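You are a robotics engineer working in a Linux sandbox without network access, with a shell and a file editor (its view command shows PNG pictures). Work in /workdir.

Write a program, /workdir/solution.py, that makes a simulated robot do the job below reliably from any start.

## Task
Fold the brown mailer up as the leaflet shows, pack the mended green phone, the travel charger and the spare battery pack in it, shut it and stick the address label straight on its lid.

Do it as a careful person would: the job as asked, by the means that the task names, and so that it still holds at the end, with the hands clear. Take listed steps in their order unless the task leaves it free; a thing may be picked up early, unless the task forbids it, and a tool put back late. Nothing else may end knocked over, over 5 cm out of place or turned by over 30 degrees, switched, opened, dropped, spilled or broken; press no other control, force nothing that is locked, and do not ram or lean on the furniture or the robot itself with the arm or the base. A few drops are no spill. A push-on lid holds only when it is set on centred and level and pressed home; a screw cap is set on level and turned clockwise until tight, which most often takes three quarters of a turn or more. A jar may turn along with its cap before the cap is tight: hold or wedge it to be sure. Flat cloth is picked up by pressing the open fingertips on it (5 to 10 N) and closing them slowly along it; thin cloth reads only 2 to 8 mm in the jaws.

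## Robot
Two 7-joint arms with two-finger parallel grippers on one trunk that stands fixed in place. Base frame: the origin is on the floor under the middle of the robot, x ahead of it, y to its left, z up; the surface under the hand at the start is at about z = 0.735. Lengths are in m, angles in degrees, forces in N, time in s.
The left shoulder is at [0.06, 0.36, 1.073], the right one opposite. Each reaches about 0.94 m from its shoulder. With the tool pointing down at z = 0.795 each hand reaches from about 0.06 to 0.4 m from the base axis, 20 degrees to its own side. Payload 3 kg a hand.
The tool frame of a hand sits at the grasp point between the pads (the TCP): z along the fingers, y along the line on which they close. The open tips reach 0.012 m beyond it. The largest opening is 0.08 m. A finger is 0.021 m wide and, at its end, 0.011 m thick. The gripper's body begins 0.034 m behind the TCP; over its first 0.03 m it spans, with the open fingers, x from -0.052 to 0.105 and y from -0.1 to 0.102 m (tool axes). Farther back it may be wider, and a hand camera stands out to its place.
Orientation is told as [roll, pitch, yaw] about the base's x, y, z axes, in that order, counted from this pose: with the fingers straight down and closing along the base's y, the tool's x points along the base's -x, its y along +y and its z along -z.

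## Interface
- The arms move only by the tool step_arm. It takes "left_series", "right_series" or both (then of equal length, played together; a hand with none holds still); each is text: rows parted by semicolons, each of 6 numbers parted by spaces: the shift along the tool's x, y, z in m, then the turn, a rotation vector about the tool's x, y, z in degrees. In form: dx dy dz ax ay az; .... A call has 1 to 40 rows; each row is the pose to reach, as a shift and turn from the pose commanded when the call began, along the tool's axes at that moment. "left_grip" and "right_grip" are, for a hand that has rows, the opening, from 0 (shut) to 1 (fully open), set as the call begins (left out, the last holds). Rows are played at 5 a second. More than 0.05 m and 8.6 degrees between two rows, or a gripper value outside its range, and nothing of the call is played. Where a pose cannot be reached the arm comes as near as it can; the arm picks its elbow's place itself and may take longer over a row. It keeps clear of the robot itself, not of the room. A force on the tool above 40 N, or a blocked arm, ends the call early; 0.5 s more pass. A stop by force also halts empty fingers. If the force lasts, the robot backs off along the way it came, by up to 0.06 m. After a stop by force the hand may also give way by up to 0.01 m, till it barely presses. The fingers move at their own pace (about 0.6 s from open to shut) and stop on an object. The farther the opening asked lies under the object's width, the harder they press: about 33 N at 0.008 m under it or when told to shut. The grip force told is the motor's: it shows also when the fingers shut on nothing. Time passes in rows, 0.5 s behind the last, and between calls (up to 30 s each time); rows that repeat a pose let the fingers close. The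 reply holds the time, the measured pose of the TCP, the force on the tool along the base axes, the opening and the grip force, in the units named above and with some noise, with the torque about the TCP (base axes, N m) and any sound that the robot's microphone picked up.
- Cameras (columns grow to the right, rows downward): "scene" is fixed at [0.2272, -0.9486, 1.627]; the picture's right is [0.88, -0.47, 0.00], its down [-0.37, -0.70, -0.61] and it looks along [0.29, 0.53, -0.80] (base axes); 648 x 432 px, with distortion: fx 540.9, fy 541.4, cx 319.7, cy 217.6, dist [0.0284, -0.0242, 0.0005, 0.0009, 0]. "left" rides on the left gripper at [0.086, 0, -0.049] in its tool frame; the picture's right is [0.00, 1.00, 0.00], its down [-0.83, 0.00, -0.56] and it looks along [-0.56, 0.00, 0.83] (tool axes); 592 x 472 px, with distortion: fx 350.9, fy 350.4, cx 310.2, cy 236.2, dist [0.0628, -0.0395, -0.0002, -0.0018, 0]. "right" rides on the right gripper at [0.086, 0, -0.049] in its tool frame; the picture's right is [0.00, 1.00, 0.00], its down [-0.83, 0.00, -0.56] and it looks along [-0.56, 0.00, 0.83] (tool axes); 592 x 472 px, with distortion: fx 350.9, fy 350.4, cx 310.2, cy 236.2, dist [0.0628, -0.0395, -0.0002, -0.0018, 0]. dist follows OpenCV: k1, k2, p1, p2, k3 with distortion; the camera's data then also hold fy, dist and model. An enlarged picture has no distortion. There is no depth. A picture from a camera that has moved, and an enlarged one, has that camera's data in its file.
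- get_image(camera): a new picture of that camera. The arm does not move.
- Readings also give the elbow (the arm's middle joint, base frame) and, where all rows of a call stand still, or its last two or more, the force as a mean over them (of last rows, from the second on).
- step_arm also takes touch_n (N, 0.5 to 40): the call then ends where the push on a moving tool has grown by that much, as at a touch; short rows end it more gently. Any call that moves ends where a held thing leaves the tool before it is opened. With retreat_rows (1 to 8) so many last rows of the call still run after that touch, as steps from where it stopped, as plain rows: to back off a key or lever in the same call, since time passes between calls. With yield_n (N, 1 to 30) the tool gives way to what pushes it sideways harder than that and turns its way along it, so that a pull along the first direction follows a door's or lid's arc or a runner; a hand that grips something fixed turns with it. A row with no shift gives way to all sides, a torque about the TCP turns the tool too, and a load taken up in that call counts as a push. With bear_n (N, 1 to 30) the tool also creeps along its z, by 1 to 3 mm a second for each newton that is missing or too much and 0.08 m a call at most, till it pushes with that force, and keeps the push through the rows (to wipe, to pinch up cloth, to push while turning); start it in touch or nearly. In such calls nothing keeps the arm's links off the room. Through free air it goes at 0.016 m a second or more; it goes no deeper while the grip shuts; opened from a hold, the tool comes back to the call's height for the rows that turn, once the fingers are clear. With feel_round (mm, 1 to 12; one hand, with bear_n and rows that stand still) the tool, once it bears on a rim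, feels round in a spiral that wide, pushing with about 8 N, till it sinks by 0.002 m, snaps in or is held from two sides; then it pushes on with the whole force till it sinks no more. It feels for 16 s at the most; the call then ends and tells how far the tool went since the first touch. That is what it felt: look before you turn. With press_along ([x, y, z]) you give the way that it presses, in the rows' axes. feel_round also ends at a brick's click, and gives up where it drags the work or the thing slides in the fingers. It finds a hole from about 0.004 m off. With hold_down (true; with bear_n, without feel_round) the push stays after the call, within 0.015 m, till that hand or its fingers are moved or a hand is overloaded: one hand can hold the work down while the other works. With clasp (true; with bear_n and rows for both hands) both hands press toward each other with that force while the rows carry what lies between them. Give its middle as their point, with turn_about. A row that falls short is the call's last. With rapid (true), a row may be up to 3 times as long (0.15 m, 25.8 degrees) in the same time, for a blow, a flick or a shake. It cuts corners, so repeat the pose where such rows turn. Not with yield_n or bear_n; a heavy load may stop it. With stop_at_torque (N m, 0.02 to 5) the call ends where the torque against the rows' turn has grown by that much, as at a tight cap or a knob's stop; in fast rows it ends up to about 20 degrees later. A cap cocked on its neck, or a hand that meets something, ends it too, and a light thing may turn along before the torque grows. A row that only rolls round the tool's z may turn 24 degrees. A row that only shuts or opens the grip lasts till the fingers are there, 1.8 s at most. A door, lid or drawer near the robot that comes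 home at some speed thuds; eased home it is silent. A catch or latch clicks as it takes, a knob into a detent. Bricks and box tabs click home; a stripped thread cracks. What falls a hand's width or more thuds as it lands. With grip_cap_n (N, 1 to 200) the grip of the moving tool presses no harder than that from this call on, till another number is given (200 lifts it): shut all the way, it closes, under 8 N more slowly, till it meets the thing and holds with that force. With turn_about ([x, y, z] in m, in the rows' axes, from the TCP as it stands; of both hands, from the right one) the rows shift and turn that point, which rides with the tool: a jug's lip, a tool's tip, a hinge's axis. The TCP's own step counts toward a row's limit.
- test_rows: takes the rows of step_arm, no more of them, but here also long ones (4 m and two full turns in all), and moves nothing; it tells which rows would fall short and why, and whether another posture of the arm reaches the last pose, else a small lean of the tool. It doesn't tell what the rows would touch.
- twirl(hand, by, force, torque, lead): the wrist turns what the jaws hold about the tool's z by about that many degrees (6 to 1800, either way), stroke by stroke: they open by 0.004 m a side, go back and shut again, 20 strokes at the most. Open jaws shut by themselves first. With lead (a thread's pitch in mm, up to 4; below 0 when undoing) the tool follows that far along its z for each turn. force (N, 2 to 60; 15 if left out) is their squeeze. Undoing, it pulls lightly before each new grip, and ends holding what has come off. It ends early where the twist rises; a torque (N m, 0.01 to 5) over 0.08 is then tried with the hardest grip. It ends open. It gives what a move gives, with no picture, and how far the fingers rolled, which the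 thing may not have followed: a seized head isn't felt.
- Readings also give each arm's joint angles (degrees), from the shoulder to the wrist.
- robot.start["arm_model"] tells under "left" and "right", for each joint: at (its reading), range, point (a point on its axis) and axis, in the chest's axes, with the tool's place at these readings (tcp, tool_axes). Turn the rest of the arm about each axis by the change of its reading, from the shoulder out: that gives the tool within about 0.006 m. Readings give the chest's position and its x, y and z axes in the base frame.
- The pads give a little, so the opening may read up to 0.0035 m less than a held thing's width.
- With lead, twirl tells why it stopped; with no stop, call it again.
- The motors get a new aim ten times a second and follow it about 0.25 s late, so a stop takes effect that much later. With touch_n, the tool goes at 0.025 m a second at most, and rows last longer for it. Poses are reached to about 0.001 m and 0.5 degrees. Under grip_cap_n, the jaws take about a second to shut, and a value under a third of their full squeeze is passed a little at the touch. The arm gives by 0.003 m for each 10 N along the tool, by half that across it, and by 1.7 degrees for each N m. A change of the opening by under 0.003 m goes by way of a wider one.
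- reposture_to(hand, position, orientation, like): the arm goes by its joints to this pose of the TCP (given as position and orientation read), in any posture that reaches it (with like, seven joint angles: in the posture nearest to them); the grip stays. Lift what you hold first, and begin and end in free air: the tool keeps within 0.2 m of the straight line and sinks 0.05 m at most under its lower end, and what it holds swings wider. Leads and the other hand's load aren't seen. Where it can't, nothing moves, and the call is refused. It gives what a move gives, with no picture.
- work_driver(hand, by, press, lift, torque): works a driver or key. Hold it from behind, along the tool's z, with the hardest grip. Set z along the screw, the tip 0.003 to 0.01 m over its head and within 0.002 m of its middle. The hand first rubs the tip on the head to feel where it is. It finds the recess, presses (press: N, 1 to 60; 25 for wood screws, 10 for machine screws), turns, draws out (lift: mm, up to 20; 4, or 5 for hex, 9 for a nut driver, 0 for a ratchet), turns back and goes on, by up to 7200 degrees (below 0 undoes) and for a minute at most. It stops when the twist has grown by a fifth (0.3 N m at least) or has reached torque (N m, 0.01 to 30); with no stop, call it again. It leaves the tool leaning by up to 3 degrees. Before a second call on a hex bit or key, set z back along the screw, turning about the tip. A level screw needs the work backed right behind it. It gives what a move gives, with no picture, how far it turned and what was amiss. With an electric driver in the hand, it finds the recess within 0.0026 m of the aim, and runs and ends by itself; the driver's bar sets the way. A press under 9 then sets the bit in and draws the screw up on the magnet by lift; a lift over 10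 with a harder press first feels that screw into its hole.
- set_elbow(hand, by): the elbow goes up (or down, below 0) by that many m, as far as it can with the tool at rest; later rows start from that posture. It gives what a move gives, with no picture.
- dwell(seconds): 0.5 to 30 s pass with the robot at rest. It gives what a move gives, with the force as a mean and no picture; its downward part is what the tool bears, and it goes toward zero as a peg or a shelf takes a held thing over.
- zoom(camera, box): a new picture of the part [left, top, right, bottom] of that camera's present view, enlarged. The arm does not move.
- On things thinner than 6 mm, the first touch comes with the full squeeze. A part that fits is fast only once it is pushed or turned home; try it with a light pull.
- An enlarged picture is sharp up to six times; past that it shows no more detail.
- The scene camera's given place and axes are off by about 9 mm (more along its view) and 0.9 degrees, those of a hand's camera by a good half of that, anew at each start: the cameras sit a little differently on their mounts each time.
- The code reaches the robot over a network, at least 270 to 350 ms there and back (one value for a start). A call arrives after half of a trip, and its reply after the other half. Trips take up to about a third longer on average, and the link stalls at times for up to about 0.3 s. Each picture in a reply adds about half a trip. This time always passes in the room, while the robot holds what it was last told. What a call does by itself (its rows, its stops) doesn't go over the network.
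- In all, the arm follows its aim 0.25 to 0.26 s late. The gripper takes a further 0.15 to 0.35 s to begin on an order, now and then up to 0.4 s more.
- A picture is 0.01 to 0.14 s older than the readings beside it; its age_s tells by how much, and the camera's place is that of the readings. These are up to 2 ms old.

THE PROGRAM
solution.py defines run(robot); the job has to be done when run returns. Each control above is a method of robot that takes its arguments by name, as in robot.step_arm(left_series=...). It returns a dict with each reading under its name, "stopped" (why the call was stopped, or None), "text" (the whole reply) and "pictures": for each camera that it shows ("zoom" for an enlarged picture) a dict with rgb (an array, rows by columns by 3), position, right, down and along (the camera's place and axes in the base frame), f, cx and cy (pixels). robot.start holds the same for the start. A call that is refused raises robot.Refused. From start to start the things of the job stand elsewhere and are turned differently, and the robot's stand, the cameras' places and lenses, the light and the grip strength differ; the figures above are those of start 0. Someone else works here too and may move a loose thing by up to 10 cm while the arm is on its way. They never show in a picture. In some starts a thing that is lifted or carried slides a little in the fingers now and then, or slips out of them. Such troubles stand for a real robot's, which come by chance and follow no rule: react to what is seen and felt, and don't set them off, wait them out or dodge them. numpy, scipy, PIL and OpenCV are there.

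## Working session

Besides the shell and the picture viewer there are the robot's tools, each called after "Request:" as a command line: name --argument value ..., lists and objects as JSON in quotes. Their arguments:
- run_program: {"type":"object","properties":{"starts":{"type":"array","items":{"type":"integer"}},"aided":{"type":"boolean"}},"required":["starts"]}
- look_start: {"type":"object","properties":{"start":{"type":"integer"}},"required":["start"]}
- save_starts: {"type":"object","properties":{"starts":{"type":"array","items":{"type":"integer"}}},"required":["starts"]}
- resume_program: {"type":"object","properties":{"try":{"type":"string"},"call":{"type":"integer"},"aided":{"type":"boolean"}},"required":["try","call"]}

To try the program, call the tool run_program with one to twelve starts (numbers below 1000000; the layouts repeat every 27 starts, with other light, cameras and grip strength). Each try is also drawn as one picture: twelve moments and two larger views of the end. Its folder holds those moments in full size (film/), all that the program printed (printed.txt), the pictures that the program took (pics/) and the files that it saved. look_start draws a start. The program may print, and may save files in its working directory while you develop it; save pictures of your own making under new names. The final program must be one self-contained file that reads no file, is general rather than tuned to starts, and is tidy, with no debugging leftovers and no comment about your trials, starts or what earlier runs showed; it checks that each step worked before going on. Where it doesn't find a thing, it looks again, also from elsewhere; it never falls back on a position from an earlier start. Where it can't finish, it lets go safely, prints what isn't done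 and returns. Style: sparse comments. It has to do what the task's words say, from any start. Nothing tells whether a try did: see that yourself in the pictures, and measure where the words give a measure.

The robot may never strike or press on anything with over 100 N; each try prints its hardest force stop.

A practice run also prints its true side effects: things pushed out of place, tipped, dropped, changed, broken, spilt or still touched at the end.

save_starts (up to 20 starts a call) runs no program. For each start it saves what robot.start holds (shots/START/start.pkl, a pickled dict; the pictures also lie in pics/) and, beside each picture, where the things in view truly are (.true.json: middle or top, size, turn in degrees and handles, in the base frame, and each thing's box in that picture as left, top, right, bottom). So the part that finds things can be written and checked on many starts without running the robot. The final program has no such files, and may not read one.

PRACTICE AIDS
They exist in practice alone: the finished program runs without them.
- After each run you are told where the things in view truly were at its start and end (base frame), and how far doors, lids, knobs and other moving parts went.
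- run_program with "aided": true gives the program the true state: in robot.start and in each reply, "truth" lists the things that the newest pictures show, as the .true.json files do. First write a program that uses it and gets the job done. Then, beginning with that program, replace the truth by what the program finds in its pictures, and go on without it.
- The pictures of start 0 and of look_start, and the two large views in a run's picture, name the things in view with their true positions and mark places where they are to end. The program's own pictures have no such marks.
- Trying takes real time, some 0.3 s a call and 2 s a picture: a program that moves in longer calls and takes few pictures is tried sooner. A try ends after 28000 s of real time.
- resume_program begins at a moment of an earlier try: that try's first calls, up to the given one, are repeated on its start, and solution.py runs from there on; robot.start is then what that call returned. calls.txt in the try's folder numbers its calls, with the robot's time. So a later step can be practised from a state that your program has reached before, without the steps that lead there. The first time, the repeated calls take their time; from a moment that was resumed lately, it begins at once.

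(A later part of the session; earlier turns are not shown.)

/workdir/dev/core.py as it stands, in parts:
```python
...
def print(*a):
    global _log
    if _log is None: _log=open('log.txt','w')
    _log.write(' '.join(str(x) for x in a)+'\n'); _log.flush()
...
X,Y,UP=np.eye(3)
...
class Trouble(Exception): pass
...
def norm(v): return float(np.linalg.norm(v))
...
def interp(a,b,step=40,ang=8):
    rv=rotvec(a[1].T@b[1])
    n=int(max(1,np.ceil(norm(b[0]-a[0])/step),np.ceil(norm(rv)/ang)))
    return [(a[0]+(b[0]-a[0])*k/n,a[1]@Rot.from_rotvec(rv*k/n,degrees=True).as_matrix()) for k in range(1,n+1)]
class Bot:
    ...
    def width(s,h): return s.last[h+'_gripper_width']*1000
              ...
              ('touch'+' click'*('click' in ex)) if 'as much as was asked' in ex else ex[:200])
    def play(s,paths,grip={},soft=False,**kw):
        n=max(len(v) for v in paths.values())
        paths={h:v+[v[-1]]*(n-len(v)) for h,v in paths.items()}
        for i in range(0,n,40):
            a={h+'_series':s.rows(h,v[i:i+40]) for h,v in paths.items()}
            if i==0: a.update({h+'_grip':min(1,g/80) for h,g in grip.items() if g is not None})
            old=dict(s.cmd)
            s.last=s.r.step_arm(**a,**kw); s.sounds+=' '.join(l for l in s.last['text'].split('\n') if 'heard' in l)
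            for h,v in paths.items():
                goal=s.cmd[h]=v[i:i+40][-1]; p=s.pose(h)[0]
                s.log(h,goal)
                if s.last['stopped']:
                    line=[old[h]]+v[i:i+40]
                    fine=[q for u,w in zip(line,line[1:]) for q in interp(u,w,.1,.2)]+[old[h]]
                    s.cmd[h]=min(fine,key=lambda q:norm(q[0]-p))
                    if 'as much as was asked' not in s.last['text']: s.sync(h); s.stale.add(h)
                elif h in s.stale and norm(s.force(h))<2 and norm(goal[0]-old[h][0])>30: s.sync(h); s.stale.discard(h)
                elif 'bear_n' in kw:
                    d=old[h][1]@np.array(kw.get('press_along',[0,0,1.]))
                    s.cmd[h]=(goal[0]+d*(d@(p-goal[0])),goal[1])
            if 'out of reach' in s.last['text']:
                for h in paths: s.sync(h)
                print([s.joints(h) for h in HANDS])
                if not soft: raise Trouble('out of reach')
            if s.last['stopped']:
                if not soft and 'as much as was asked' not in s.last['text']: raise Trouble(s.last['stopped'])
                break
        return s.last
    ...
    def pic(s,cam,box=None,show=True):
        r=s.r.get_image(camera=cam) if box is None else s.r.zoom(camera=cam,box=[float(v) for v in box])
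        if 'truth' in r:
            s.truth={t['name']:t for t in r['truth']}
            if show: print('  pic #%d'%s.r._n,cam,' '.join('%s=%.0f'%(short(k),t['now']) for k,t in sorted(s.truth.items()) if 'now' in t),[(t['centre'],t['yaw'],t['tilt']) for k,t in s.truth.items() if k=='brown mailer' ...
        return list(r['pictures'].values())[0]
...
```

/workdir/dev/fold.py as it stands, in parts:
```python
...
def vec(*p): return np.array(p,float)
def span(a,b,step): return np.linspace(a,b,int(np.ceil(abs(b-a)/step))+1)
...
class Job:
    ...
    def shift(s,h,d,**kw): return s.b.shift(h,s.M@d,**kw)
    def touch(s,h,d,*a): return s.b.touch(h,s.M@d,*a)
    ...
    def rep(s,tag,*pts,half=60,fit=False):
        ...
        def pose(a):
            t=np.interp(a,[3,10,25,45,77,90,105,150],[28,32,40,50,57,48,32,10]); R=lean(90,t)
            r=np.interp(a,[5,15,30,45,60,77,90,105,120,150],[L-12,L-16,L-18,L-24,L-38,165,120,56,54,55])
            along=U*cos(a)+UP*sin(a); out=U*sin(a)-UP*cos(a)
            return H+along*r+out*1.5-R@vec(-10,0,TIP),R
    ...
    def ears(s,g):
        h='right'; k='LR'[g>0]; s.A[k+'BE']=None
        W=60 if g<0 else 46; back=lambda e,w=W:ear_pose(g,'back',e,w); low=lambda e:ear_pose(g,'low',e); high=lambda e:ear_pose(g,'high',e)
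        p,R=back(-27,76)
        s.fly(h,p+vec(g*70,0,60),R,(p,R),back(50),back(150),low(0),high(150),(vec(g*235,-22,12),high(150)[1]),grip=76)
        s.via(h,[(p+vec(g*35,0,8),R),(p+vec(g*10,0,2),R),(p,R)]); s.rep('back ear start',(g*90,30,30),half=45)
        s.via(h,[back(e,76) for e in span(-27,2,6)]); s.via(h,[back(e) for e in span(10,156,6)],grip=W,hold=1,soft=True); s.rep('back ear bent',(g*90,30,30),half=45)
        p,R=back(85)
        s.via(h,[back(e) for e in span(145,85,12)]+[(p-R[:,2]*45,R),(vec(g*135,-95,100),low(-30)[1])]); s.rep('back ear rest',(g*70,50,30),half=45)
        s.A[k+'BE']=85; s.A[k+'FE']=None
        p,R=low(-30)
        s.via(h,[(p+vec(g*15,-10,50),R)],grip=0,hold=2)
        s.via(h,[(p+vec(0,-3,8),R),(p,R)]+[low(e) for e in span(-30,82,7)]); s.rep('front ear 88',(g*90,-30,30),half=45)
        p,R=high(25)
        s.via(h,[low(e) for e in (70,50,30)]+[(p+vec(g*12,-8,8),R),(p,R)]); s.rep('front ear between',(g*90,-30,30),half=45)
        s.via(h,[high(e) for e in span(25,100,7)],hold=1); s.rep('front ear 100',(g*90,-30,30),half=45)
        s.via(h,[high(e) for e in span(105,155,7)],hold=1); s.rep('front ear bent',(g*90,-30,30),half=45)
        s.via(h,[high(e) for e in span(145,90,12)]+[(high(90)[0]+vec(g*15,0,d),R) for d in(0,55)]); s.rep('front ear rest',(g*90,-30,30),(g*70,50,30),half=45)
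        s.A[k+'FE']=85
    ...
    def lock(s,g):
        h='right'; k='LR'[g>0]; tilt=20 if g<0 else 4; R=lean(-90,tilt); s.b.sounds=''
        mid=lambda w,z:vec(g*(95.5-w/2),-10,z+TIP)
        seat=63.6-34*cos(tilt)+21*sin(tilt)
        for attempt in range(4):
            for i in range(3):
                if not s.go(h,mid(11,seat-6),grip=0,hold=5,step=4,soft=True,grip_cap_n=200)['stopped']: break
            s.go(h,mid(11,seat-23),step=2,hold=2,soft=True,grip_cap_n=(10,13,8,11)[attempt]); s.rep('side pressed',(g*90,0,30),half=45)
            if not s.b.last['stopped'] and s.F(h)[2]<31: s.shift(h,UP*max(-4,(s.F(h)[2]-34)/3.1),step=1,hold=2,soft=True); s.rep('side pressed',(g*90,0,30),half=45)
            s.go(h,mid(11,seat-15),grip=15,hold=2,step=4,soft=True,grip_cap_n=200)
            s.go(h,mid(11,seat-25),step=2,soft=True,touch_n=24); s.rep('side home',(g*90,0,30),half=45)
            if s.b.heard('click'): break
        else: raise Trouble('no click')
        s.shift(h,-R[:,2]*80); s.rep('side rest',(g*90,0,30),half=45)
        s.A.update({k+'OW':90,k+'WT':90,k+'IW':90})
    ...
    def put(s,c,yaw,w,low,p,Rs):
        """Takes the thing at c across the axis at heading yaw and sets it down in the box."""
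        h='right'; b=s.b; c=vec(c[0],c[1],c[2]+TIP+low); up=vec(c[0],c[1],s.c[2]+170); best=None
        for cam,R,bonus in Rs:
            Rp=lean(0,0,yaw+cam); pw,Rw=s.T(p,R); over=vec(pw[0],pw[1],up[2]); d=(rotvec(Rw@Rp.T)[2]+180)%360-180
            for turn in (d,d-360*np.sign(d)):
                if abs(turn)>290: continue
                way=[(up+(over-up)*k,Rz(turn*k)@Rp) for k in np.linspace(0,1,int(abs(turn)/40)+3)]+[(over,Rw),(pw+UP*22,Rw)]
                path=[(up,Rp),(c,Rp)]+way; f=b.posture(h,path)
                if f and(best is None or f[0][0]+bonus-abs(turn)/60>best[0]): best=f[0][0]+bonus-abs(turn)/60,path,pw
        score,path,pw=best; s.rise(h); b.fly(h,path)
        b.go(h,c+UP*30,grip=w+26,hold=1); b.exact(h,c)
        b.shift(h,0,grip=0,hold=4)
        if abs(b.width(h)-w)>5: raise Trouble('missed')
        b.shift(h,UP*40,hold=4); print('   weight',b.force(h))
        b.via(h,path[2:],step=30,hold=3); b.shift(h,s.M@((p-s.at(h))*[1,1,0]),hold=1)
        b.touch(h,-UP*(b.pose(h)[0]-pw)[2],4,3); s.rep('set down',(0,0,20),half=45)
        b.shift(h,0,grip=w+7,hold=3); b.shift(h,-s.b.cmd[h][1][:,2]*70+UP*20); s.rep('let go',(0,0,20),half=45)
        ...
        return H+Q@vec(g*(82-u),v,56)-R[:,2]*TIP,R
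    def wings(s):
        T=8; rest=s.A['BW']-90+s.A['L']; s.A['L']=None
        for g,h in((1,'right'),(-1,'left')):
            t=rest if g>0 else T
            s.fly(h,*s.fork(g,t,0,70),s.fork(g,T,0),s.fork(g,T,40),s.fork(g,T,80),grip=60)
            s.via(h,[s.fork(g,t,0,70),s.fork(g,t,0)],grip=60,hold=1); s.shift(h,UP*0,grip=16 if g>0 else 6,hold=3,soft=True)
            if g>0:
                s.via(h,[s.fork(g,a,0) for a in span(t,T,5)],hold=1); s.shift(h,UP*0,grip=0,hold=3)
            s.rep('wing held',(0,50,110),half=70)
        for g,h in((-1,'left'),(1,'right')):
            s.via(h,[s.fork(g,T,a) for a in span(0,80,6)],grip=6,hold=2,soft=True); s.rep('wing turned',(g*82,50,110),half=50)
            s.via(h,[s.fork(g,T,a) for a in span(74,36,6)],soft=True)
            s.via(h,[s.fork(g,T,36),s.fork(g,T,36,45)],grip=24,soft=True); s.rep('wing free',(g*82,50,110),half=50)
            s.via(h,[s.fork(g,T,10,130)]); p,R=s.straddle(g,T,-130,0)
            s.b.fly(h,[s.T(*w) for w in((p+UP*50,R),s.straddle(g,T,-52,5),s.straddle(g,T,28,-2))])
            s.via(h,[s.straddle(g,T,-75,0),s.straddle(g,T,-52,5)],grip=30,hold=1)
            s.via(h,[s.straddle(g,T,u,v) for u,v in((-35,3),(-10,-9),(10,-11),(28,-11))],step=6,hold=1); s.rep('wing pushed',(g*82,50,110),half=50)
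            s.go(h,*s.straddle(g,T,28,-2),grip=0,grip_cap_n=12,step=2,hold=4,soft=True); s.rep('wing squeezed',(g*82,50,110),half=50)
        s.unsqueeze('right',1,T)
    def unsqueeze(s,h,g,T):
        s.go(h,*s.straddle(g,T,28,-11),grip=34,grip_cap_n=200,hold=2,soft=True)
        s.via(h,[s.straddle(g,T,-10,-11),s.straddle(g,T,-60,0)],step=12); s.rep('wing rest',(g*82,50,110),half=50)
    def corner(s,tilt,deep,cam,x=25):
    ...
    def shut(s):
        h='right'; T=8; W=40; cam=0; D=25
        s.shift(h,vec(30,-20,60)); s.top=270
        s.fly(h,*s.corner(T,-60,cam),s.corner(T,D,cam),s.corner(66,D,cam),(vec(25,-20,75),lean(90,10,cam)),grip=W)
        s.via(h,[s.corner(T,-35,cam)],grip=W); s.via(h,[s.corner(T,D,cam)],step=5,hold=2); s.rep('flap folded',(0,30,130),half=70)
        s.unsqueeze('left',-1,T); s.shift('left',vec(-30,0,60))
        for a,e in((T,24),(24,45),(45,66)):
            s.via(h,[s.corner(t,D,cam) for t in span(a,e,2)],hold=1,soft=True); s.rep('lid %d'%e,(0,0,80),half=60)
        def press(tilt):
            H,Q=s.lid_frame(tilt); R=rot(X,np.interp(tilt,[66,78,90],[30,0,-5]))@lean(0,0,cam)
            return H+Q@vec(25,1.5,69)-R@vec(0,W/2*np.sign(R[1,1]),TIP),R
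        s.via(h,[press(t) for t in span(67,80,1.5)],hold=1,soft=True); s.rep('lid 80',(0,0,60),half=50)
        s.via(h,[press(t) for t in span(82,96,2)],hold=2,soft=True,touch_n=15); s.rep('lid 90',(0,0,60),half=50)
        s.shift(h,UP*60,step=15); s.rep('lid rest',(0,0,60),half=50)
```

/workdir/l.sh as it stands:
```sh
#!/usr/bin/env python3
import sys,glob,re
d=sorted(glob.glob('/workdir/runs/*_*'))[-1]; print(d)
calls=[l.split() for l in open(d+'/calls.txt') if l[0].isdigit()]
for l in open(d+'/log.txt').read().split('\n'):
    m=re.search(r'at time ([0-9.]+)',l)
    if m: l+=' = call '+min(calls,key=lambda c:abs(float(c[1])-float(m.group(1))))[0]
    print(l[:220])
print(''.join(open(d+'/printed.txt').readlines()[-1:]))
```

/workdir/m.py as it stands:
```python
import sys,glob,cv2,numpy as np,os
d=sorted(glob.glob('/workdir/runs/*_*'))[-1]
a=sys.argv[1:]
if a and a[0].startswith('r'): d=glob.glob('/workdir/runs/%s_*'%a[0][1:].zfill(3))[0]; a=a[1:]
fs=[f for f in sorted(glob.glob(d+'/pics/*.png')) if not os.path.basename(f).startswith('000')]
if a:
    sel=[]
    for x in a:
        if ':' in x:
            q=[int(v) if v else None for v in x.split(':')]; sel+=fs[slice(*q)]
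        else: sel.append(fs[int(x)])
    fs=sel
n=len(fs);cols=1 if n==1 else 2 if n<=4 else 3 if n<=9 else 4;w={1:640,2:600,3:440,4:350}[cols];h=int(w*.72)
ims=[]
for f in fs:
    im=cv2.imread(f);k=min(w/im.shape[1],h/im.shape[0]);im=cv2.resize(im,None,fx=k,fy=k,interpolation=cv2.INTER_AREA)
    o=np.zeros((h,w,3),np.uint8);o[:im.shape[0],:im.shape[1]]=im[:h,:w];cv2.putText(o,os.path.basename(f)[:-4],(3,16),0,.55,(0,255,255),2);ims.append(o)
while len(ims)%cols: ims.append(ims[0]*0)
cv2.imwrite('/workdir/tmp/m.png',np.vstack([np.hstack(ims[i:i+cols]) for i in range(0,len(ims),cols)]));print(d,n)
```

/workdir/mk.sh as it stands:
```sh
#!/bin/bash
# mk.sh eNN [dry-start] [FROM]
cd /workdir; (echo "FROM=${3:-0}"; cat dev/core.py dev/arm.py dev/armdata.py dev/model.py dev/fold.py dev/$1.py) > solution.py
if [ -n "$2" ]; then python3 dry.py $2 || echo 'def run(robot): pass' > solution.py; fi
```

Request:
resume_program --try "080_start7" --call 279 --aided true

```text
start 7: the program crashed; ended at 676 s after 67 calls; force stops 0; side effects: pk box right dust is still touched; picture: runs/084_start7/film.png
truly, at the start (base frame, m): brown mailer middle [0.547, -0.282, 0.738], turned 132.0 degrees; mended green phone middle [0.558, -0.632, 0.743], turned 1.0 degrees; brown mailer inside top [0.544, -0.285, 0.74], turned 132.0 degrees; travel charger middle [0.399, -0.657, 0.745], turned 134.0 degrees; spare battery pack middle [0.644, -0.739, 0.743], turned 92.0 degrees; address label middle [0.466, 0.021, 0.81], turned -95.0 degrees; brown mailer right front ear middle [0.533, -0.145, 0.738], turned to -0.0 degrees (shut 90.0, open 0.0); label feeder middle [0.509, 0.017, 0.772], turned -95.0 degrees; brown mailer front wall middle [0.608, -0.228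, 0.738], turned to 0.0 degrees (shut 90.0, open 0.0); brown mailer left lid wing middle [0.495, -0.468, 0.738], turned to 0.0 degrees (shut 90.0, open 0.0); brown mailer right outer wall middle [0.465, -0.189, 0.738], turned to -0.0 degrees (shut 90.0, open 0.0); brown mailer tuck flap middle [0.368, -0.441, 0.738], turned to -0.0 degrees (shut 90.0, open 0.0); brown mailer right wall top middle [0.442, -0.164, 0.738], turned to -0.0 degrees (shut 90.0, open 0.0); brown mailer lid middle [0.425, -0.39, 0.738], turned to -0.0 degrees (shut 90.0, open 0.0); brown mailer right inner wall middle [0.421, -0.139, 0.738], turned to -0.0 degrees (shut 90.0, open 0.0); brown mailer left back ear middle [0.561, -0.42, 0.738], turned to 0.0 degrees (shut 90.0, open 0.0)
truly, at the end (base frame, m): brown mailer middle [0.615, -0.305, 0.738], turned -90.0 degrees; mended green phone middle [0.643, -0.307, 0.767], turned 0.0 degrees; travel charger middle [0.606, -0.281, 0.75], turned 90.0 degrees; address label middle [0.466, 0.021, 0.81], turned -95.0 degrees; brown mailer right lid wing middle [0.702, -0.409, 0.84], turned to -2.8 degrees (shut 90.0, open 0.0); brown mailer right back ear middle [0.647, -0.395, 0.77], turned to 89.4 degrees (shut 90.0, open 0.0); brown mailer right wall top middle [0.614, -0.395, 0.8], turned to 84.5 degrees (shut 90.0, open 0.0); brown mailer lid middle [0.701, -0.305, 0.841], turned to -26.7 degrees (shut 90.0, open 0.0); brown mailer right outer wall middle [0.614, -0.399, 0.769], turned to 89.5 degrees (shut 90.0, open 0.0); brown mailer right inner wall middle [0.614, -0.391, 0.771], turned to 94.8 degrees (shut 90.0, open 0.0); brown mailer tuck flap middle [0.736, -0.305, 0.908], turned to 19.7 degrees (shut 90.0, open 0.0); brown mailer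 back wall middle [0.67, -0.305, 0.769], turned to 82.9 degrees (shut 90.0, open 0.0); brown mailer right front ear middle [0.582, -0.395, 0.77], turned to 89.4 degrees (shut 90.0, open 0.0); leaflet middle [0.869, -0.3, 0.868], turned -90.0 degrees; brown mailer front wall middle [0.559, -0.305, 0.768], turned to 83.1 degrees (shut 90.0, open 0.0); brown mailer left lid wing middle [0.702, -0.201, 0.841], turned to 0.4 degrees (shut 90.0, open 0.0)
truly, parts that move: brown mailer right front ear turns from 90 (shut) to 0 (open) degrees: -0 at the start, -0 to 89.4 on the way, 89.4 at the end; brown mailer front wall turns from 90 (shut) to 0 (open) degrees: 0 at the start, 0 to 83.1 on the way, 83.1 at the end; brown mailer left lid wing turns from 90 (shut) to 0 (open) degrees: 0 at the start, 0 to 0.4 on the way, 0.4 at the end; brown mailer right outer wall turns from 90 (shut) to 0 (open) degrees: -0 at the start, -0 to 89.5 on the way, 89.5 at the end; brown mailer tuck flap turns from 90 (shut) to 0 (open) degrees: -0 at the start, -0 to 19.7 on the way, 19.7 at the end; brown mailer right wall top turns from 90 (shut) to 0 (open) degrees: -0 at the start, -0 to 84.5 on the way, 84.5 at the end; brown mailer lid turns from 90 (shut) to 0 (open) degrees: -0 at the start, -70.9 to -0 on the way, -26.7 at the end; brown mailer right inner wall turns from 90 (shut) to 0 (open) degrees: -0 at the start, -0 to 94.8 on the way, 94.8 at the end
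Traceback (most recent call last):
  File "solution.py", line 564, in run
    j.step=i; print('>> STEP',i,'at time',j.b.last['time']); j.rep('',(0,0,20),half=90,fit=True); steps[i]()
                                                                                                  ~~~~~~~~^^
  File "solution.py", line 507, in wings
    s.via(h,[s.fork(g,a,0) for a in span(t,T,5)],hold=1); s.shift(h,UP*0,grip=0,hold=3)
    ~~~~~^^^^^^^^^^^^^^^^^^^^^^^^^^^^^^^^^^^^^^^^^^^^^^^
  File "solution.py", line 282, in via
    def via(s,h,poses,**kw): return s.b.via(h,[s.T(p,R) for p,R in poses],**kw)
                                    ~~~~~~~^^^^^^^^^^^^^^^^^^^^^^^^^^^^^^^^^^^^
  File "solution.py", line 114, in via
    return s.play({h:path+[path[-1]]*hold},{h:grip},**kw)
           ~~~~~~^^^^^^^^^^^^^^^^^^^^^^^^^^^^^^^^^^^^^^^^
  File "solution.py", line 107, in play
    if not soft and 'as much as was asked' not in s.last['text']: raise Trouble(s.last['stopped'])
                                                                  ^^^^^^^^^^^^^^^^^^^^^^^^^^^^^^^^
<run_path>.Trouble: stopped in row 1 (right hand): the held thing left the tool; the commanded pose is now the measured one
```

```bash
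cd /workdir; ./l.sh | grep -v "   q " | sed -E 's/ (L|R)(BE|FE|OW|WT|IW)=[0-9-]+//g' | cut -c1-150 | tail -n +37 | grep -vE "^#.*err \[ ?-?[01]\.[0-9]? +-?[01]\.[0-9]? +-?[01]\.[0-9]? ?\] 0.. F \[ ?-?[01]\.[0-9]? +-?[01]\.[0-9]? +-?[01]\.[0-9]? ?\] w [0-9.]+ g [0-9]+ $"; python3 m.py -20:
```

```text
#37 t=615 r [ 342.6 -210.3   53.3] err [-1.1 -1.1 -2.2] 0.0 F [-0.6 -0.   0.2] w 35.0 g 523 
   weight [-0.   0.6  0.2]
#38 t=621 r [-23.7  -4.2  50.8] err [-0.7 -4.2 -2.2] 0.3 F [-0.   0.2 -0.7] w 35.0 g 239 
#39 t=622 r [-22.7   0.1  51.6] err [-0.4 -4.  -1.4] 0.3 F [ 0.4 -0.3 -0.1] w 35.0 g 241 
#40 t=625 r [-23.    0.9  39.1] err [-0.7 -3.2  6.7] 0.3 F [ 1.2 -0.2  1.1] w 35.0 g 244 touch
>> set down BW=83 FW=83 L=-36 ([0.611, -0.306, 0.738], -90.0, 0)
#42 t=627 r [-23.    0.5  38.8] err [-0.7 -3.6 -0.3] 0.4 F [-0.   0.3  2.2] w 43.4 g 245 
#43 t=629 r [-23.4  -0.1 127.6] err [-1.1 -4.2 -1.5] 0.1 F [-0.5 -0.3 -0.4] w 43.4 g 221 
>> let go BW=83 FW=83 L=-36 TF=20 ([0.611, -0.306, 0.738], -90.0, 0)
>> STEP 2 at time 628.9 = call 321
>>  BW=83 FW=83 L=-36 TF=20 ([0.611, -0.306, 0.738], -90.0, 0)
  pic #46 scene BW=83 FW=83 LLW=0 L=-36 TF=20 [([0.611, -0.306, 0.738], -90.0, 0)]
#47 t=635 r [-22.1   0.5 240.6] err [ 0.4 -3.8  0.6] 0.1 F [ 0.3 -0.2 -0.6] w 43.4 g 226 
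#49 t=641 r [328.4 -53.7  39.5] err [ 2.3  1.8 -1. ] 0.3 F [-0.  -0.8  0.5] w 74.3 g 508 
#50 t=642 r [329.1 -55.5  10.2] err [ 3.  -0.  -0.3] 0.3 F [-0.6  0.2 -1.3] w 74.3 g 513 
   weight [-0.   0.3 -0.6]
#55 t=656 r [-3.7  2.8 64.4] err [-3.7 -1.2 -1.6] 0.3 F [ 0.   0.2 -1. ] w 47.7 g 283 
#56 t=657 r [ 0.6  4.3 64.9] err [-3.1 -0.9 -1.1] 0.2 F [ 0.6 -0.3 -0.9] w 47.7 g 285 
#57 t=659 r [ 1.7  4.6 51.6] err [-2.  -0.6  6.5] 0.4 F [ 1.2 -0.4  0.6] w 47.7 g 291 touch
>> set down BW=83 FW=83 L=-36 ([0.611, -0.306, 0.738], -90.0, 0)
#59 t=662 r [ 1.7  4.5 51.7] err [-2.  -0.7  0.1] 0.4 F [ 0.  -0.1  0.5] w 54.5 g 291 
#60 t=663 r [  0.4 -12.7 136.8] err [-3.2  0.2 -2.4] 0.4 F [ 0.5  0.1 -0.1] w 54.5 g 248 
>> let go BW=83 FW=83 L=-36 ([0.611, -0.306, 0.738], -90.0, 0)
>> STEP 3 at time 663.4 = call 338
>>  BW=83 FW=83 L=-36 ([0.611, -0.306, 0.738], -90.0, 0)
#63 t=666 r [ -0.5 -14.  238.8] err [-4.1 -1.1 -1.2] 0.4 F [ 1.3  0.5 -0.2] w 54.5 g 204 
#66 t=673 r [116.   96.7 105.6] err [-1.  -2.3  1.9] 0.3 F [ 0.6 -0.2 -0.4] w 59.8 g 350 
#67 t=675 r [116.6  96.9 109. ] err [-0.4 -2.1  5.3] 0.5 F [ 0.3 -0.4  1.9] w 16.5 g 350 stopped in row 3 (right hand): the held thing left the tool; 
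#68 t=676 r [117.2  97.2 110. ] err [ 0.2 46.6 -9. ] 21.3 F [-1.8 -0.6  0.7] w 15.7 g 350 stopped in row 1 (right hand): the held thing left the tool;

<run_path>.Trouble: stopped in row 1 (right hand): the held thing left the tool; the commanded pose is now the measured one

/workdir/runs/084_start7 17
```

```bash
cd /workdir; python3 m.py -7: ; python3 - <<'E'
import cv2
a=cv2.imread('/workdir/runs/084_start7/film.png');print(a.shape)
E
```

```text
/workdir/runs/084_start7 7
(1000, 1280, 3)
```

View /workdir/runs/084_start7/film.png

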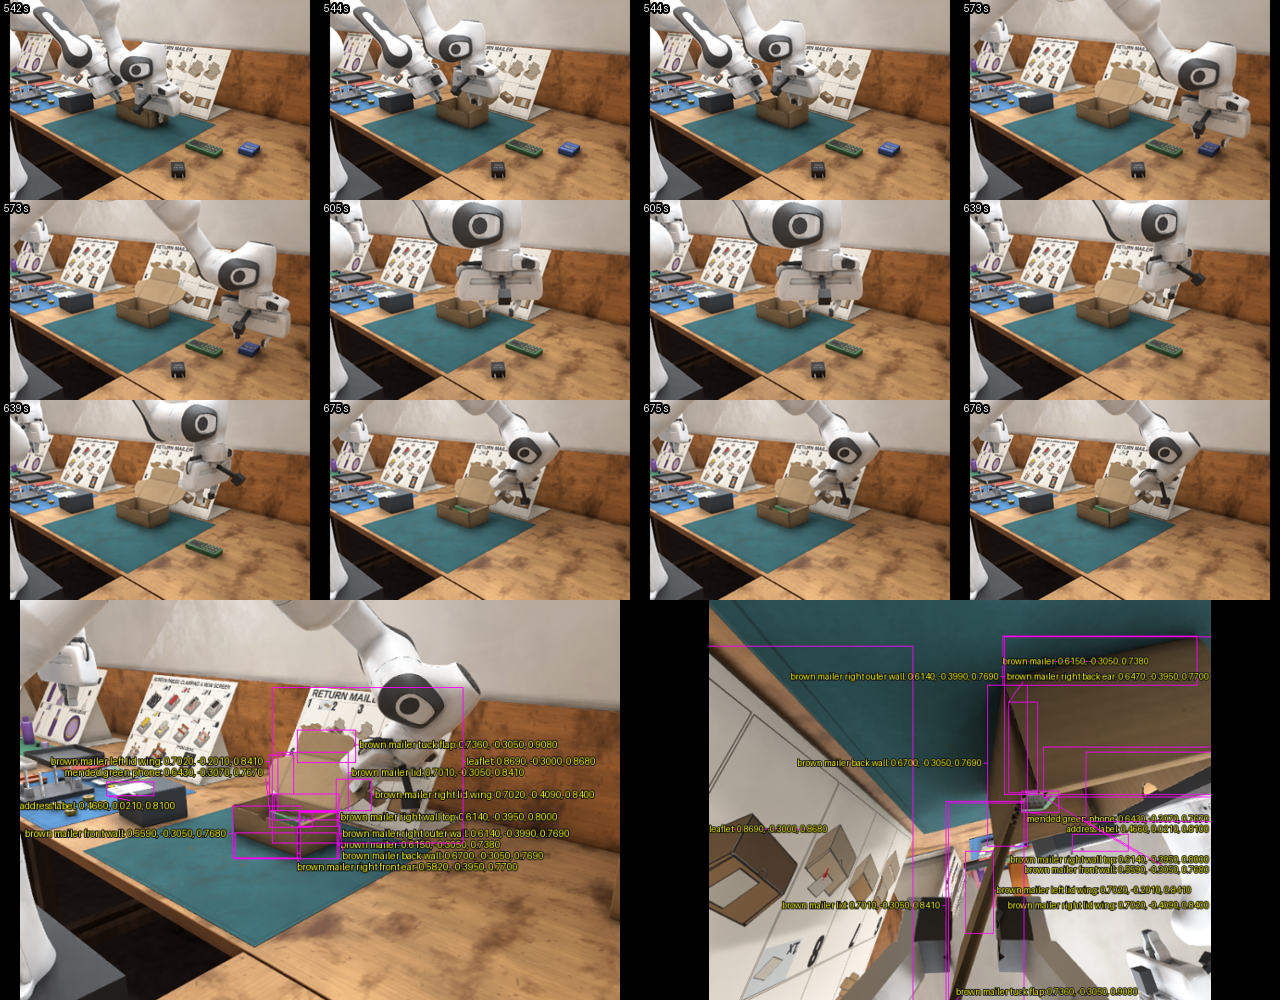

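```bash
cd /workdir; python3 - <<'E'
t=open('dev/core.py').read()
t=t.replace("""    def play(s,paths,grip={},soft=False,**kw):
""","""    def play(s,paths,grip={},soft=False,loose=False,**kw):
        for attempt in range(12*loose):
            (h,v),=paths.items(); s.play(paths,grip,True,**kw)
            if 'held thing left' not in(s.last['stopped'] or ''):
                if s.last['stopped'] and not soft: raise Trouble(s.last['stopped'])
                return s.last
            p=s.pose(h)[0]; i=int(np.argmin([norm(w[0]-p) for w in v]))
            paths={h:interp(s.cmd[h],v[i])+v[i+1:]}
""")
open('dev/core.py','w').write(t)
t=open('dev/fold.py').read()
t=t.replace("b.touch(h,-UP*(b.pose(h)[0]-pw)[2],4,3); s.rep","b.shift(h,-UP*(b.pose(h)[0]-pw)[2],step=4,hold=2,soft=True); s.rep")
t=t.replace("grip=16 if g>0 else 6,hold=3,soft=True)","grip=16 if g>0 else 6,hold=3,loose=True)")
t=t.replace("for a in span(t,T,5)],hold=1); s.shift(h,UP*0,grip=0,hold=3)","for a in span(t,T,5)],hold=1,loose=True); s.shift(h,UP*0,grip=0,hold=3,loose=True)")
a=t.index("    def wings(s)")
t=t[:a]+t[a:].replace("hold=2,soft=True,touch_n","hold=2,XX").replace("soft=True","loose=True").replace("XX","soft=True,touch_n").replace("step=6,hold=1)","step=6,hold=1,loose=True)").replace("step=12)","step=12,loose=True)").replace("step=5,hold=2)","step=5,hold=2,loose=True)")
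open('dev/fold.py','w').write(t)
t=open('dev/e22.py').read()
t=t.replace("    steps=[","    b.pic('right'); print(b.truth.get('leaflet'))\n    steps=[")
open('dev/e22.py','w').write(t)
E
cat > l2.sh <<'E'
#!/bin/bash
/workdir/l.sh | grep -v "   q " | sed -E 's/ (L|R)(BE|FE|OW|WT|IW)=[0-9-]+//g' | cut -c1-${1:-150} | grep -vE "^#.*err \[ *-?[012]\.[0-9]? +-?[012]\.[0-9]? +-?[012]\.[0-9]? ?\] 0.. F \[ ?-?[01]\.[0-9]? +-?[01]\.[0-9]? +-?[01]\.[0-9]? ?\] w [0-9.]+ g [0-9]+ $"
E
chmod +x l2.sh; ./mk.sh e22 "" 3
```

```text
(no output)
```

Request:
resume_program --try "084_start7" --call 338 --aided true

```text
start 7: the program crashed; ended at 696 s after 19 calls; force stops 0; side effects: pk box right dust is still touched; pk box left dust is still touched; picture: runs/085_start7/film.png
truly, at the start (base frame, m): brown mailer middle [0.547, -0.282, 0.738], turned 132.0 degrees; mended green phone middle [0.558, -0.632, 0.743], turned 1.0 degrees; brown mailer inside top [0.544, -0.285, 0.74], turned 132.0 degrees; travel charger middle [0.399, -0.657, 0.745], turned 134.0 degrees; spare battery pack middle [0.644, -0.739, 0.743], turned 92.0 degrees; address label middle [0.466, 0.021, 0.81], turned -95.0 degrees; brown mailer right front ear middle [0.533, -0.145, 0.738], turned to -0.0 degrees (shut 90.0, open 0.0); label feeder middle [0.509, 0.017, 0.772], turned -95.0 degrees; brown mailer front wall middle [0.608, -0.228, 0.738], turned to 0.0 degrees (shut 90.0, open 0.0); brown mailer left lid wing middle [0.495, -0.468, 0.738], turned to 0.0 degrees (shut 90.0, open 0.0); brown mailer right outer wall middle [0.465, -0.189, 0.738], turned to -0.0 degrees (shut 90.0, open 0.0); brown mailer tuck flap middle [0.368, -0.441, 0.738], turned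 to -0.0 degrees (shut 90.0, open 0.0); brown mailer right wall top middle [0.442, -0.164, 0.738], turned to -0.0 degrees (shut 90.0, open 0.0); brown mailer lid middle [0.425, -0.39, 0.738], turned to -0.0 degrees (shut 90.0, open 0.0); brown mailer right inner wall middle [0.421, -0.139, 0.738], turned to -0.0 degrees (shut 90.0, open 0.0); brown mailer left back ear middle [0.561, -0.42, 0.738], turned to 0.0 degrees (shut 90.0, open 0.0)
truly, at the end (base frame, m): brown mailer middle [0.615, -0.312, 0.739], turned -91.0 degrees; mended green phone middle [0.616, -0.313, 0.768], turned -4.0 degrees; travel charger middle [0.602, -0.286, 0.751], turned 86.0 degrees; address label middle [0.466, 0.021, 0.81], turned -95.0 degrees; brown mailer right lid wing middle [0.664, -0.417, 0.849], turned to -1.2 degrees (shut 90.0, open 0.0); brown mailer left lid wing middle [0.665, -0.208, 0.849], turned to 3.6 degrees (shut 90.0, open 0.0); brown mailer right wall top middle [0.614, -0.402, 0.8], turned to 84.1 degrees (shut 90.0, open 0.0); brown mailer left wall top middle [0.616, -0.221, 0.8], turned to 80.2 degrees (shut 90.0, open 0.0); brown mailer right back ear middle [0.645, -0.402, 0.77], turned to 89.4 degrees (shut 90.0, open 0.0); brown mailer left back ear middle [0.648, -0.222, 0.77], turned to 89.4 degrees (shut 90.0, open 0.0); brown mailer left outer wall middle [0.616, -0.218, 0.769], turned to 89.6 degrees (shut 90.0, open 0.0); brown mailer right outer wall middle [0.614, -0.405, 0.769], turned to 89.5 degrees (shut 90.0, open 0.0); brown mailer right inner wall middle [0.614, -0.398, 0.771], turned to 95.1 degrees (shut 90.0, open 0.0); brown mailer left inner wall middle [0.616, -0.225, 0.771], turned to 99.1 degrees (shut 90.0, open 0.0); brown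 mailer lid middle [0.665, -0.312, 0.849], turned to 12.9 degrees (shut 90.0, open 0.0); brown mailer left front ear middle [0.584, -0.221, 0.77], turned to 89.4 degrees (shut 90.0, open 0.0)
truly, parts that move: brown mailer right front ear turns from 90 (shut) to 0 (open) degrees: -0 at the start, -0 to 89.4 on the way, 89.4 at the end; brown mailer front wall turns from 90 (shut) to 0 (open) degrees: 0 at the start, 0 to 83.1 on the way, 83.1 at the end; brown mailer left lid wing turns from 90 (shut) to 0 (open) degrees: 0 at the start, 0 to 3.6 on the way, 3.6 at the end; brown mailer right outer wall turns from 90 (shut) to 0 (open) degrees: -0 at the start, -0 to 89.5 on the way, 89.5 at the end; brown mailer tuck flap turns from 90 (shut) to 0 (open) degrees: -0 at the start, -0 to 20.1 on the way, 20.1 at the end; brown mailer right wall top turns from 90 (shut) to 0 (open) degrees: -0 at the start, -0 to 84.5 on the way, 84.1 at the end; brown mailer lid turns from 90 (shut) to 0 (open) degrees: -0 at the start, -70.9 to 13.6 on the way, 12.9 at the end; brown mailer right inner wall turns from 90 (shut) to 0 (open) degrees: -0 at the start, -0 to 95.1 on the way, 95.1 at the end
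Traceback (most recent call last):
  File "solution.py", line 572, in run
    j.step=i; print('>> STEP',i,'at time',j.b.last['time']); j.rep('',(0,0,20),half=90,fit=True); steps[i]()
                                                                                                  ~~~~~~~~^^
  File "solution.py", line 515, in wings
    s.rep('wing held',(0,50,110),half=70)
    ~~~~~^^^^^^^^^^^^^^^^^^^^^^^^^^^^^^^^
  File "solution.py", line 309, in rep
    if m and not fit and not getattr(s,'free',0) and(norm(vec(*m['centre'])[:2]*1000-s.c[:2])>7 or m['tilt']>5): raise Trouble('box moved')
                                                                                                                 ^^^^^^^^^^^^^^^^^^^^^^^^^^
<run_path>.Trouble: box moved
```

```bash
cd /workdir; ./l2.sh; python3 m.py -20:
```

```text
/workdir/runs/085_start7
>> resumed BW=83 FW=83 L=-36 ([0.612, -0.305, 0.738], -90.0, 0)
  pic #4 right BW=83 FW=83 L=-36 [([0.612, -0.305, 0.738], -90.0, 0)]
None
>> STEP 3 at time 663.2 = call 338
>>  BW=83 FW=83 L=-36 ([0.612, -0.305, 0.738], -90.0, 0)
#10 t=676 r [115.9  96.1 107.4] err [-1.1 -2.9  3.7] 0.8 F [ 0.  -0.6  1.4] w 14.2 g 346 stopped in row 2 (right hand): the held thing left the tool; 
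#11 t=678 r [116.4  99.2 104.8] err [-0.6  0.2  1.1] 0.3 F [-0.1 -0.5  4.2] w 17.1 g 347 
#12 t=680 r [117.   91.6 109.8] err [-0.  41.  -9.2] 17.5 F [0.1 0.2 0.9] w 30.9 g 352 stopped in row 5 (right hand): the held thing left the tool; th
>> wing held BW=84 FW=83 L=14 TF=20 ([0.616, -0.31, 0.739], -93.0, 0)
>> wing held LLW=4 ([0.615, -0.312, 0.739], -91.0, 0)

<run_path>.Trouble: box moved

/workdir/runs/085_start7 6
```

```bash
cd /workdir; python3 - <<'E'
t=open('dev/e22.py').read()
t=t.replace("    b.pic('right'); print(b.truth.get('leaflet'))\n","    s.free=1\n")
open('dev/e22.py','w').write(t)
t=open('dev/core.py').read()
t=t.replace("paths={h:interp(s.cmd[h],v[i])+v[i+1:]}","paths={h:interp(s.cmd[h],v[i])+v[i+1:]}\n            if grip.get(h) is None or abs(grip[h]-s.width(h))<3.5: grip={}")
open('dev/core.py','w').write(t)
t=open('dev/fold.py').read()
t=t.replace("s.rep('wing held',(0,50,110),half=70)","s.rep('wing held',(0,50,110),half=70,fit=True)")
t=t.replace("s.shift(h,vec(30,-20,60)); s.top=270","s.shift(h,vec(30,-20,60)); s.top=270; s.rep('before flap',(0,0,50),half=90,fit=True); print(s.b.truth.get('leaflet'))")
open('dev/fold.py','w').write(t)
E
./mk.sh e22 "" 3
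```

```text
(no output)
```

Request:
resume_program --try "084_start7" --call 338 --aided true

```text
start 7: the program ran to its end; ended at 802 s after 69 calls; force stops 0; side effects: none; picture: runs/086_start7/film.png
truly, at the start (base frame, m): brown mailer middle [0.547, -0.282, 0.738], turned 132.0 degrees; mended green phone middle [0.558, -0.632, 0.743], turned 1.0 degrees; brown mailer inside top [0.544, -0.285, 0.74], turned 132.0 degrees; travel charger middle [0.399, -0.657, 0.745], turned 134.0 degrees; spare battery pack middle [0.644, -0.739, 0.743], turned 92.0 degrees; address label middle [0.466, 0.021, 0.81], turned -95.0 degrees; brown mailer right front ear middle [0.533, -0.145, 0.738], turned to -0.0 degrees (shut 90.0, open 0.0); label feeder middle [0.509, 0.017, 0.772], turned -95.0 degrees; brown mailer front wall middle [0.608, -0.228, 0.738], turned to 0.0 degrees (shut 90.0, open 0.0); brown mailer left lid wing middle [0.495, -0.468, 0.738], turned to 0.0 degrees (shut 90.0, open 0.0); brown mailer right outer wall middle [0.465, -0.189, 0.738], turned to -0.0 degrees (shut 90.0, open 0.0); brown mailer tuck flap middle [0.368, -0.441, 0.738], turned to -0.0 degrees (shut 90.0, open 0.0); brown mailer right wall top middle [0.442, -0.164, 0.738], turned to -0.0 degrees (shut 90.0, open 0.0); brown mailer lid middle [0.425, -0.39, 0.738], turned to -0.0 degrees (shut 90.0, open 0.0); brown mailer right inner wall middle [0.421, -0.139, 0.738], turned to -0.0 degrees (shut 90.0, open 0.0); brown mailer left back ear middle [0.561, -0.42, 0.738], turned to 0.0 degrees (shut 90.0, open 0.0)
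truly, at the end (base frame, m): brown mailer middle [0.629, -0.318, 0.738], turned -90.0 degrees; address label middle [0.466, 0.021, 0.81], turned -95.0 degrees; brown mailer lid middle [0.631, -0.318, 0.797], turned to 92.6 degrees (shut 90.0, open 0.0); brown mailer tuck flap middle [0.581, -0.318, 0.768], turned to 86.7 degrees (shut 90.0, open 0.0); brown mailer front wall middle [0.574, -0.318, 0.768], turned to 82.6 degrees (shut 90.0, open 0.0); brown mailer right wall top middle [0.629, -0.409, 0.8], turned to 83.4 degrees (shut 90.0, open 0.0); brown mailer right lid wing middle [0.631, -0.399, 0.775], turned to 92.6 degrees (shut 90.0, open 0.0); brown mailer right front ear middle [0.596, -0.408, 0.77], turned to 89.5 degrees (shut 90.0, open 0.0); brown mailer right inner wall middle [0.629, -0.405, 0.771], turned to 95.8 degrees (shut 90.0, open 0.0); brown mailer right outer wall middle [0.629, -0.412, 0.769], turned to 89.6 degrees (shut 90.0, open 0.0); brown mailer back wall middle [0.681, -0.318, 0.769], turned to 90.1 degrees (shut 90.0, open 0.0); brown mailer left wall top middle [0.63, -0.228, 0.8], turned to 79.4 degrees (shut 90.0, open 0.0); brown mailer left lid wing middle [0.632, -0.241, 0.776], turned to 103.3 degrees (shut 90.0, open 0.0); brown mailer left front ear middle [0.597, -0.228, 0.77], turned to 89.4 degrees (shut 90.0, open 0.0); brown mailer left inner wall middle [0.63, -0.232, 0.771], turned to 99.8 degrees (shut 90.0, open 0.0); brown mailer left outer wall middle [0.63, -0.225, 0.769], turned to 89.6 degrees (shut 90.0, open 0.0)
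truly, parts that move: brown mailer right front ear turns from 90 (shut) to 0 (open) degrees: -0 at the start, -0 to 89.5 on the way, 89.5 at the end; brown mailer front wall turns from 90 (shut) to 0 (open) degrees: 0 at the start, 0 to 83.1 on the way, 82.6 at the end; brown mailer left lid wing turns from 90 (shut) to 0 (open) degrees: 0 at the start, -3.2 to 172 on the way, 103.3 at the end; brown mailer right outer wall turns from 90 (shut) to 0 (open) degrees: -0 at the start, -0 to 89.6 on the way, 89.6 at the end; brown mailer tuck flap turns from 90 (shut) to 0 (open) degrees: -0 at the start, -0.9 to 104.2 on the way, 86.7 at the end; brown mailer right wall top turns from 90 (shut) to 0 (open) degrees: -0 at the start, -0 to 84.5 on the way, 83.4 at the end; brown mailer lid turns from 90 (shut) to 0 (open) degrees: -0 at the start, -36.3 to 92.6 on the way, 92.6 at the end; brown mailer right inner wall turns from 90 (shut) to 0 (open) degrees: -0 at the start, -0 to 95.8 on the way, 95.8 at the end
```

```bash
cd /workdir; ./l2.sh; python3 m.py -20:
```

```text
/workdir/runs/086_start7
>> resumed BW=83 FW=83 L=-36 ([0.612, -0.305, 0.738], -90.0, 0)
>> STEP 3 at time 663.2 = call 338
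>>  BW=83 FW=83 L=-36 ([0.612, -0.305, 0.738], -90.0, 0)
#9 t=676 r [117.4  97.5 108.8] err [ 0.4 -1.5  5.1] 0.5 F [ 0.2 -0.6  2.5] w 10.0 g 347 
>> wing held BW=83 FW=83 L=7 TF=20 ([0.617, -0.312, 0.738], -98.0, 0)
>> wing held L=14 LLW=-3 RLW=-5 ([0.619, -0.315, 0.739], -94.0, 0)
>> wing turned L=14 LLW=76 RLW=-4 ([0.618, -0.316, 0.739], -93.0, 0)
>> wing free L=14 LLW=31 RLW=-4 TF=20 ([0.618, -0.316, 0.738], -93.0, 0)
>> wing pushed L=13 LLW=143 RLW=-3 TF=20 ([0.618, -0.316, 0.739], -93.0, 0)
>> wing squeezed L=13 LLW=172 RLW=-4 TF=20 ([0.619, -0.316, 0.739], -94.0, 0)
>> wing turned L=12 LLW=172 RLW=79 TF=20 ([0.619, -0.316, 0.738], -94.0, 0)
>> wing free BW=85 L=12 LLW=172 RLW=40 TF=20 ([0.62, -0.316, 0.738], -93.0, 0)
>> wing pushed L=12 LLW=172 RLW=140 TF=20 ([0.62, -0.316, 0.738], -93.0, 0)
>> wing squeezed L=12 LLW=172 RLW=172 TF=20 ([0.62, -0.316, 0.739], -94.0, 0)
>> wing rest BW=86 L=12 LLW=172 RLW=93 TF=20 ([0.621, -0.316, 0.738], -93.0, 0)
>> STEP 4 at time 757.4 = call 380
>>  BW=86 L=12 LLW=172 RLW=93 TF=20 ([0.621, -0.316, 0.738], -93.0, 0)
>> before flap BW=86 L=12 LLW=172 RLW=93 TF=20 ([0.621, -0.316, 0.738], -93.0, 0)
None
#51 t=768 r [ 26.7  68.2 208.5] err [1.7 1.3 7.4] 0.4 F [ 0.8 -2.4 14.6] w 41.6 g 75 
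#52 t=772 r [ 25.1  39.6 149. ] err [0.1 0.9 0.9] 0.2 F [0.1 2.2 5.4] w 40.8 g 58 
>> flap folded BW=89 L=10 LLW=172 RLW=93 TF=104 ([0.629, -0.318, 0.739], -90.0, 0)
>> wing rest BW=89 L=10 LLW=104 RLW=93 TF=104 ([0.629, -0.318, 0.738], -90.0, 0)
#57 t=779 l [-186.    46.5  179.6] err [-2.2 -4.2  1.9] 0.1 F [-0.4 -0.3  1. ] w 34.3 g 169 
#58 t=782 r [ 25.3  14.7 139.8] err [ 0.3 -0.7  0.6] 0.4 F [ 0.7 -1.3  2.2] w 40.4 g 182 
>> lid 24 BW=89 FW=83 L=27 LLW=103 RLW=93 TF=102 ([0.629, -0.318, 0.738], -90.0, 0)
#60 t=786 r [ 24.6 -10.7 120.3] err [-0.4 -0.7  1.9] 0.2 F [ 0.8 -0.8  2.6] w 40.5 g 180 
>> lid 45 BW=90 FW=83 L=47 LLW=103 RLW=93 TF=101 ([0.629, -0.318, 0.738], -90.0, 0)
#62 t=790 r [ 24.8 -27.4  89.3] err [-0.2 -1.3 -0.7] 0.1 F [-0.1 -2.1  3.2] w 40.6 g 184 
>> lid 66 BW=90 FW=83 L=68 LLW=103 RLW=93 TF=100 ([0.629, -0.318, 0.738], -90.0, 0)
#64 t=792 r [ 25.9 -27.1  90.7] err [0.9 1.6 4.4] 25.2 F [ 0.1 -0.2  1.8] w 39.7 g 184 stopped in row 4 (right hand): the held thing left the tool; th
#65 t=795 r [ 25.5 -28.8  86.4] err [0.5 0.  0.1] 0.3 F [ 0.2 -0.3  2.3] w 39.7 g 183 
>> lid 80 BW=90 FW=83 L=80 LLW=103 RLW=93 TF=95 ([0.629, -0.318, 0.738], -90.0, 0)
#67 t=799 r [ 25.2 -28.7  72.9] err [0.2 0.2 4.4] 0.7 F [ 2.3 -3.2 12.7] w 39.0 g 185 
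>> lid 90 BW=90 FW=83 L=93 LLW=103 RLW=93 TF=87 ([0.629, -0.318, 0.738], -90.0, 0)
>> lid rest BW=90 FW=83 L=93 RLW=93 TF=87 ([0.629, -0.318, 0.738], -90.0, 0)


/workdir/runs/086_start7 20
```

```bash
cd /workdir; grep -A9 "STEP 4" runs/086_start7/log.txt | cut -c1-200; python3 m.py -11:-8 -1
```

```text
>> STEP 4 at time 757.4
>>  BW=86 L=12 LBE=89 LIW=99 LLW=172 LOW=90 LWT=80 RLW=93 RWT=84 TF=20 ([0.621, -0.316, 0.738], -93.0, 0)
#46 t=760 r [181.3  26.  178.4] err [-2.4  0.3  0.7] 0.2 F [-0.3 -0.5 -0.1] w 34.0 g 298 
>> before flap BW=86 L=12 LBE=89 LFE=89 LIW=99 LLW=172 LOW=90 LWT=80 RLW=93 TF=20 ([0.621, -0.316, 0.738], -93.0, 0)
None
#48 t=762 r [183.2  25.6 270.6] err [-0.6 -0.1  0.6] 0.3 F [-0.8 -0.4 -1. ] w 34.0 g 309 
#49 t=766 r [ 25.4  78.7 269.7] err [ 0.4  0.1 -0.3] 0.1 F [ 0.  -0.5 -0.1] w 34.0 g 111 
   q 18 [-30.3  51.5  53.3  65.3 -29.7 106.7 -69.1] [-29.8  51.1  52.   65.2 -28.8 106.5 -69.5]
#50 t=767 r [ 26.   80.4 224.6] err [1.  1.8 1.5] 0.0 F [ 0.  -0.1  0.6] w 40.1 g 88 
#51 t=768 r [ 26.7  68.2 208.5] err [1.7 1.3 7.4] 0.4 F [ 0.8 -2.4 14.6] w 41.6 g 75 
/workdir/runs/086_start7 4
```

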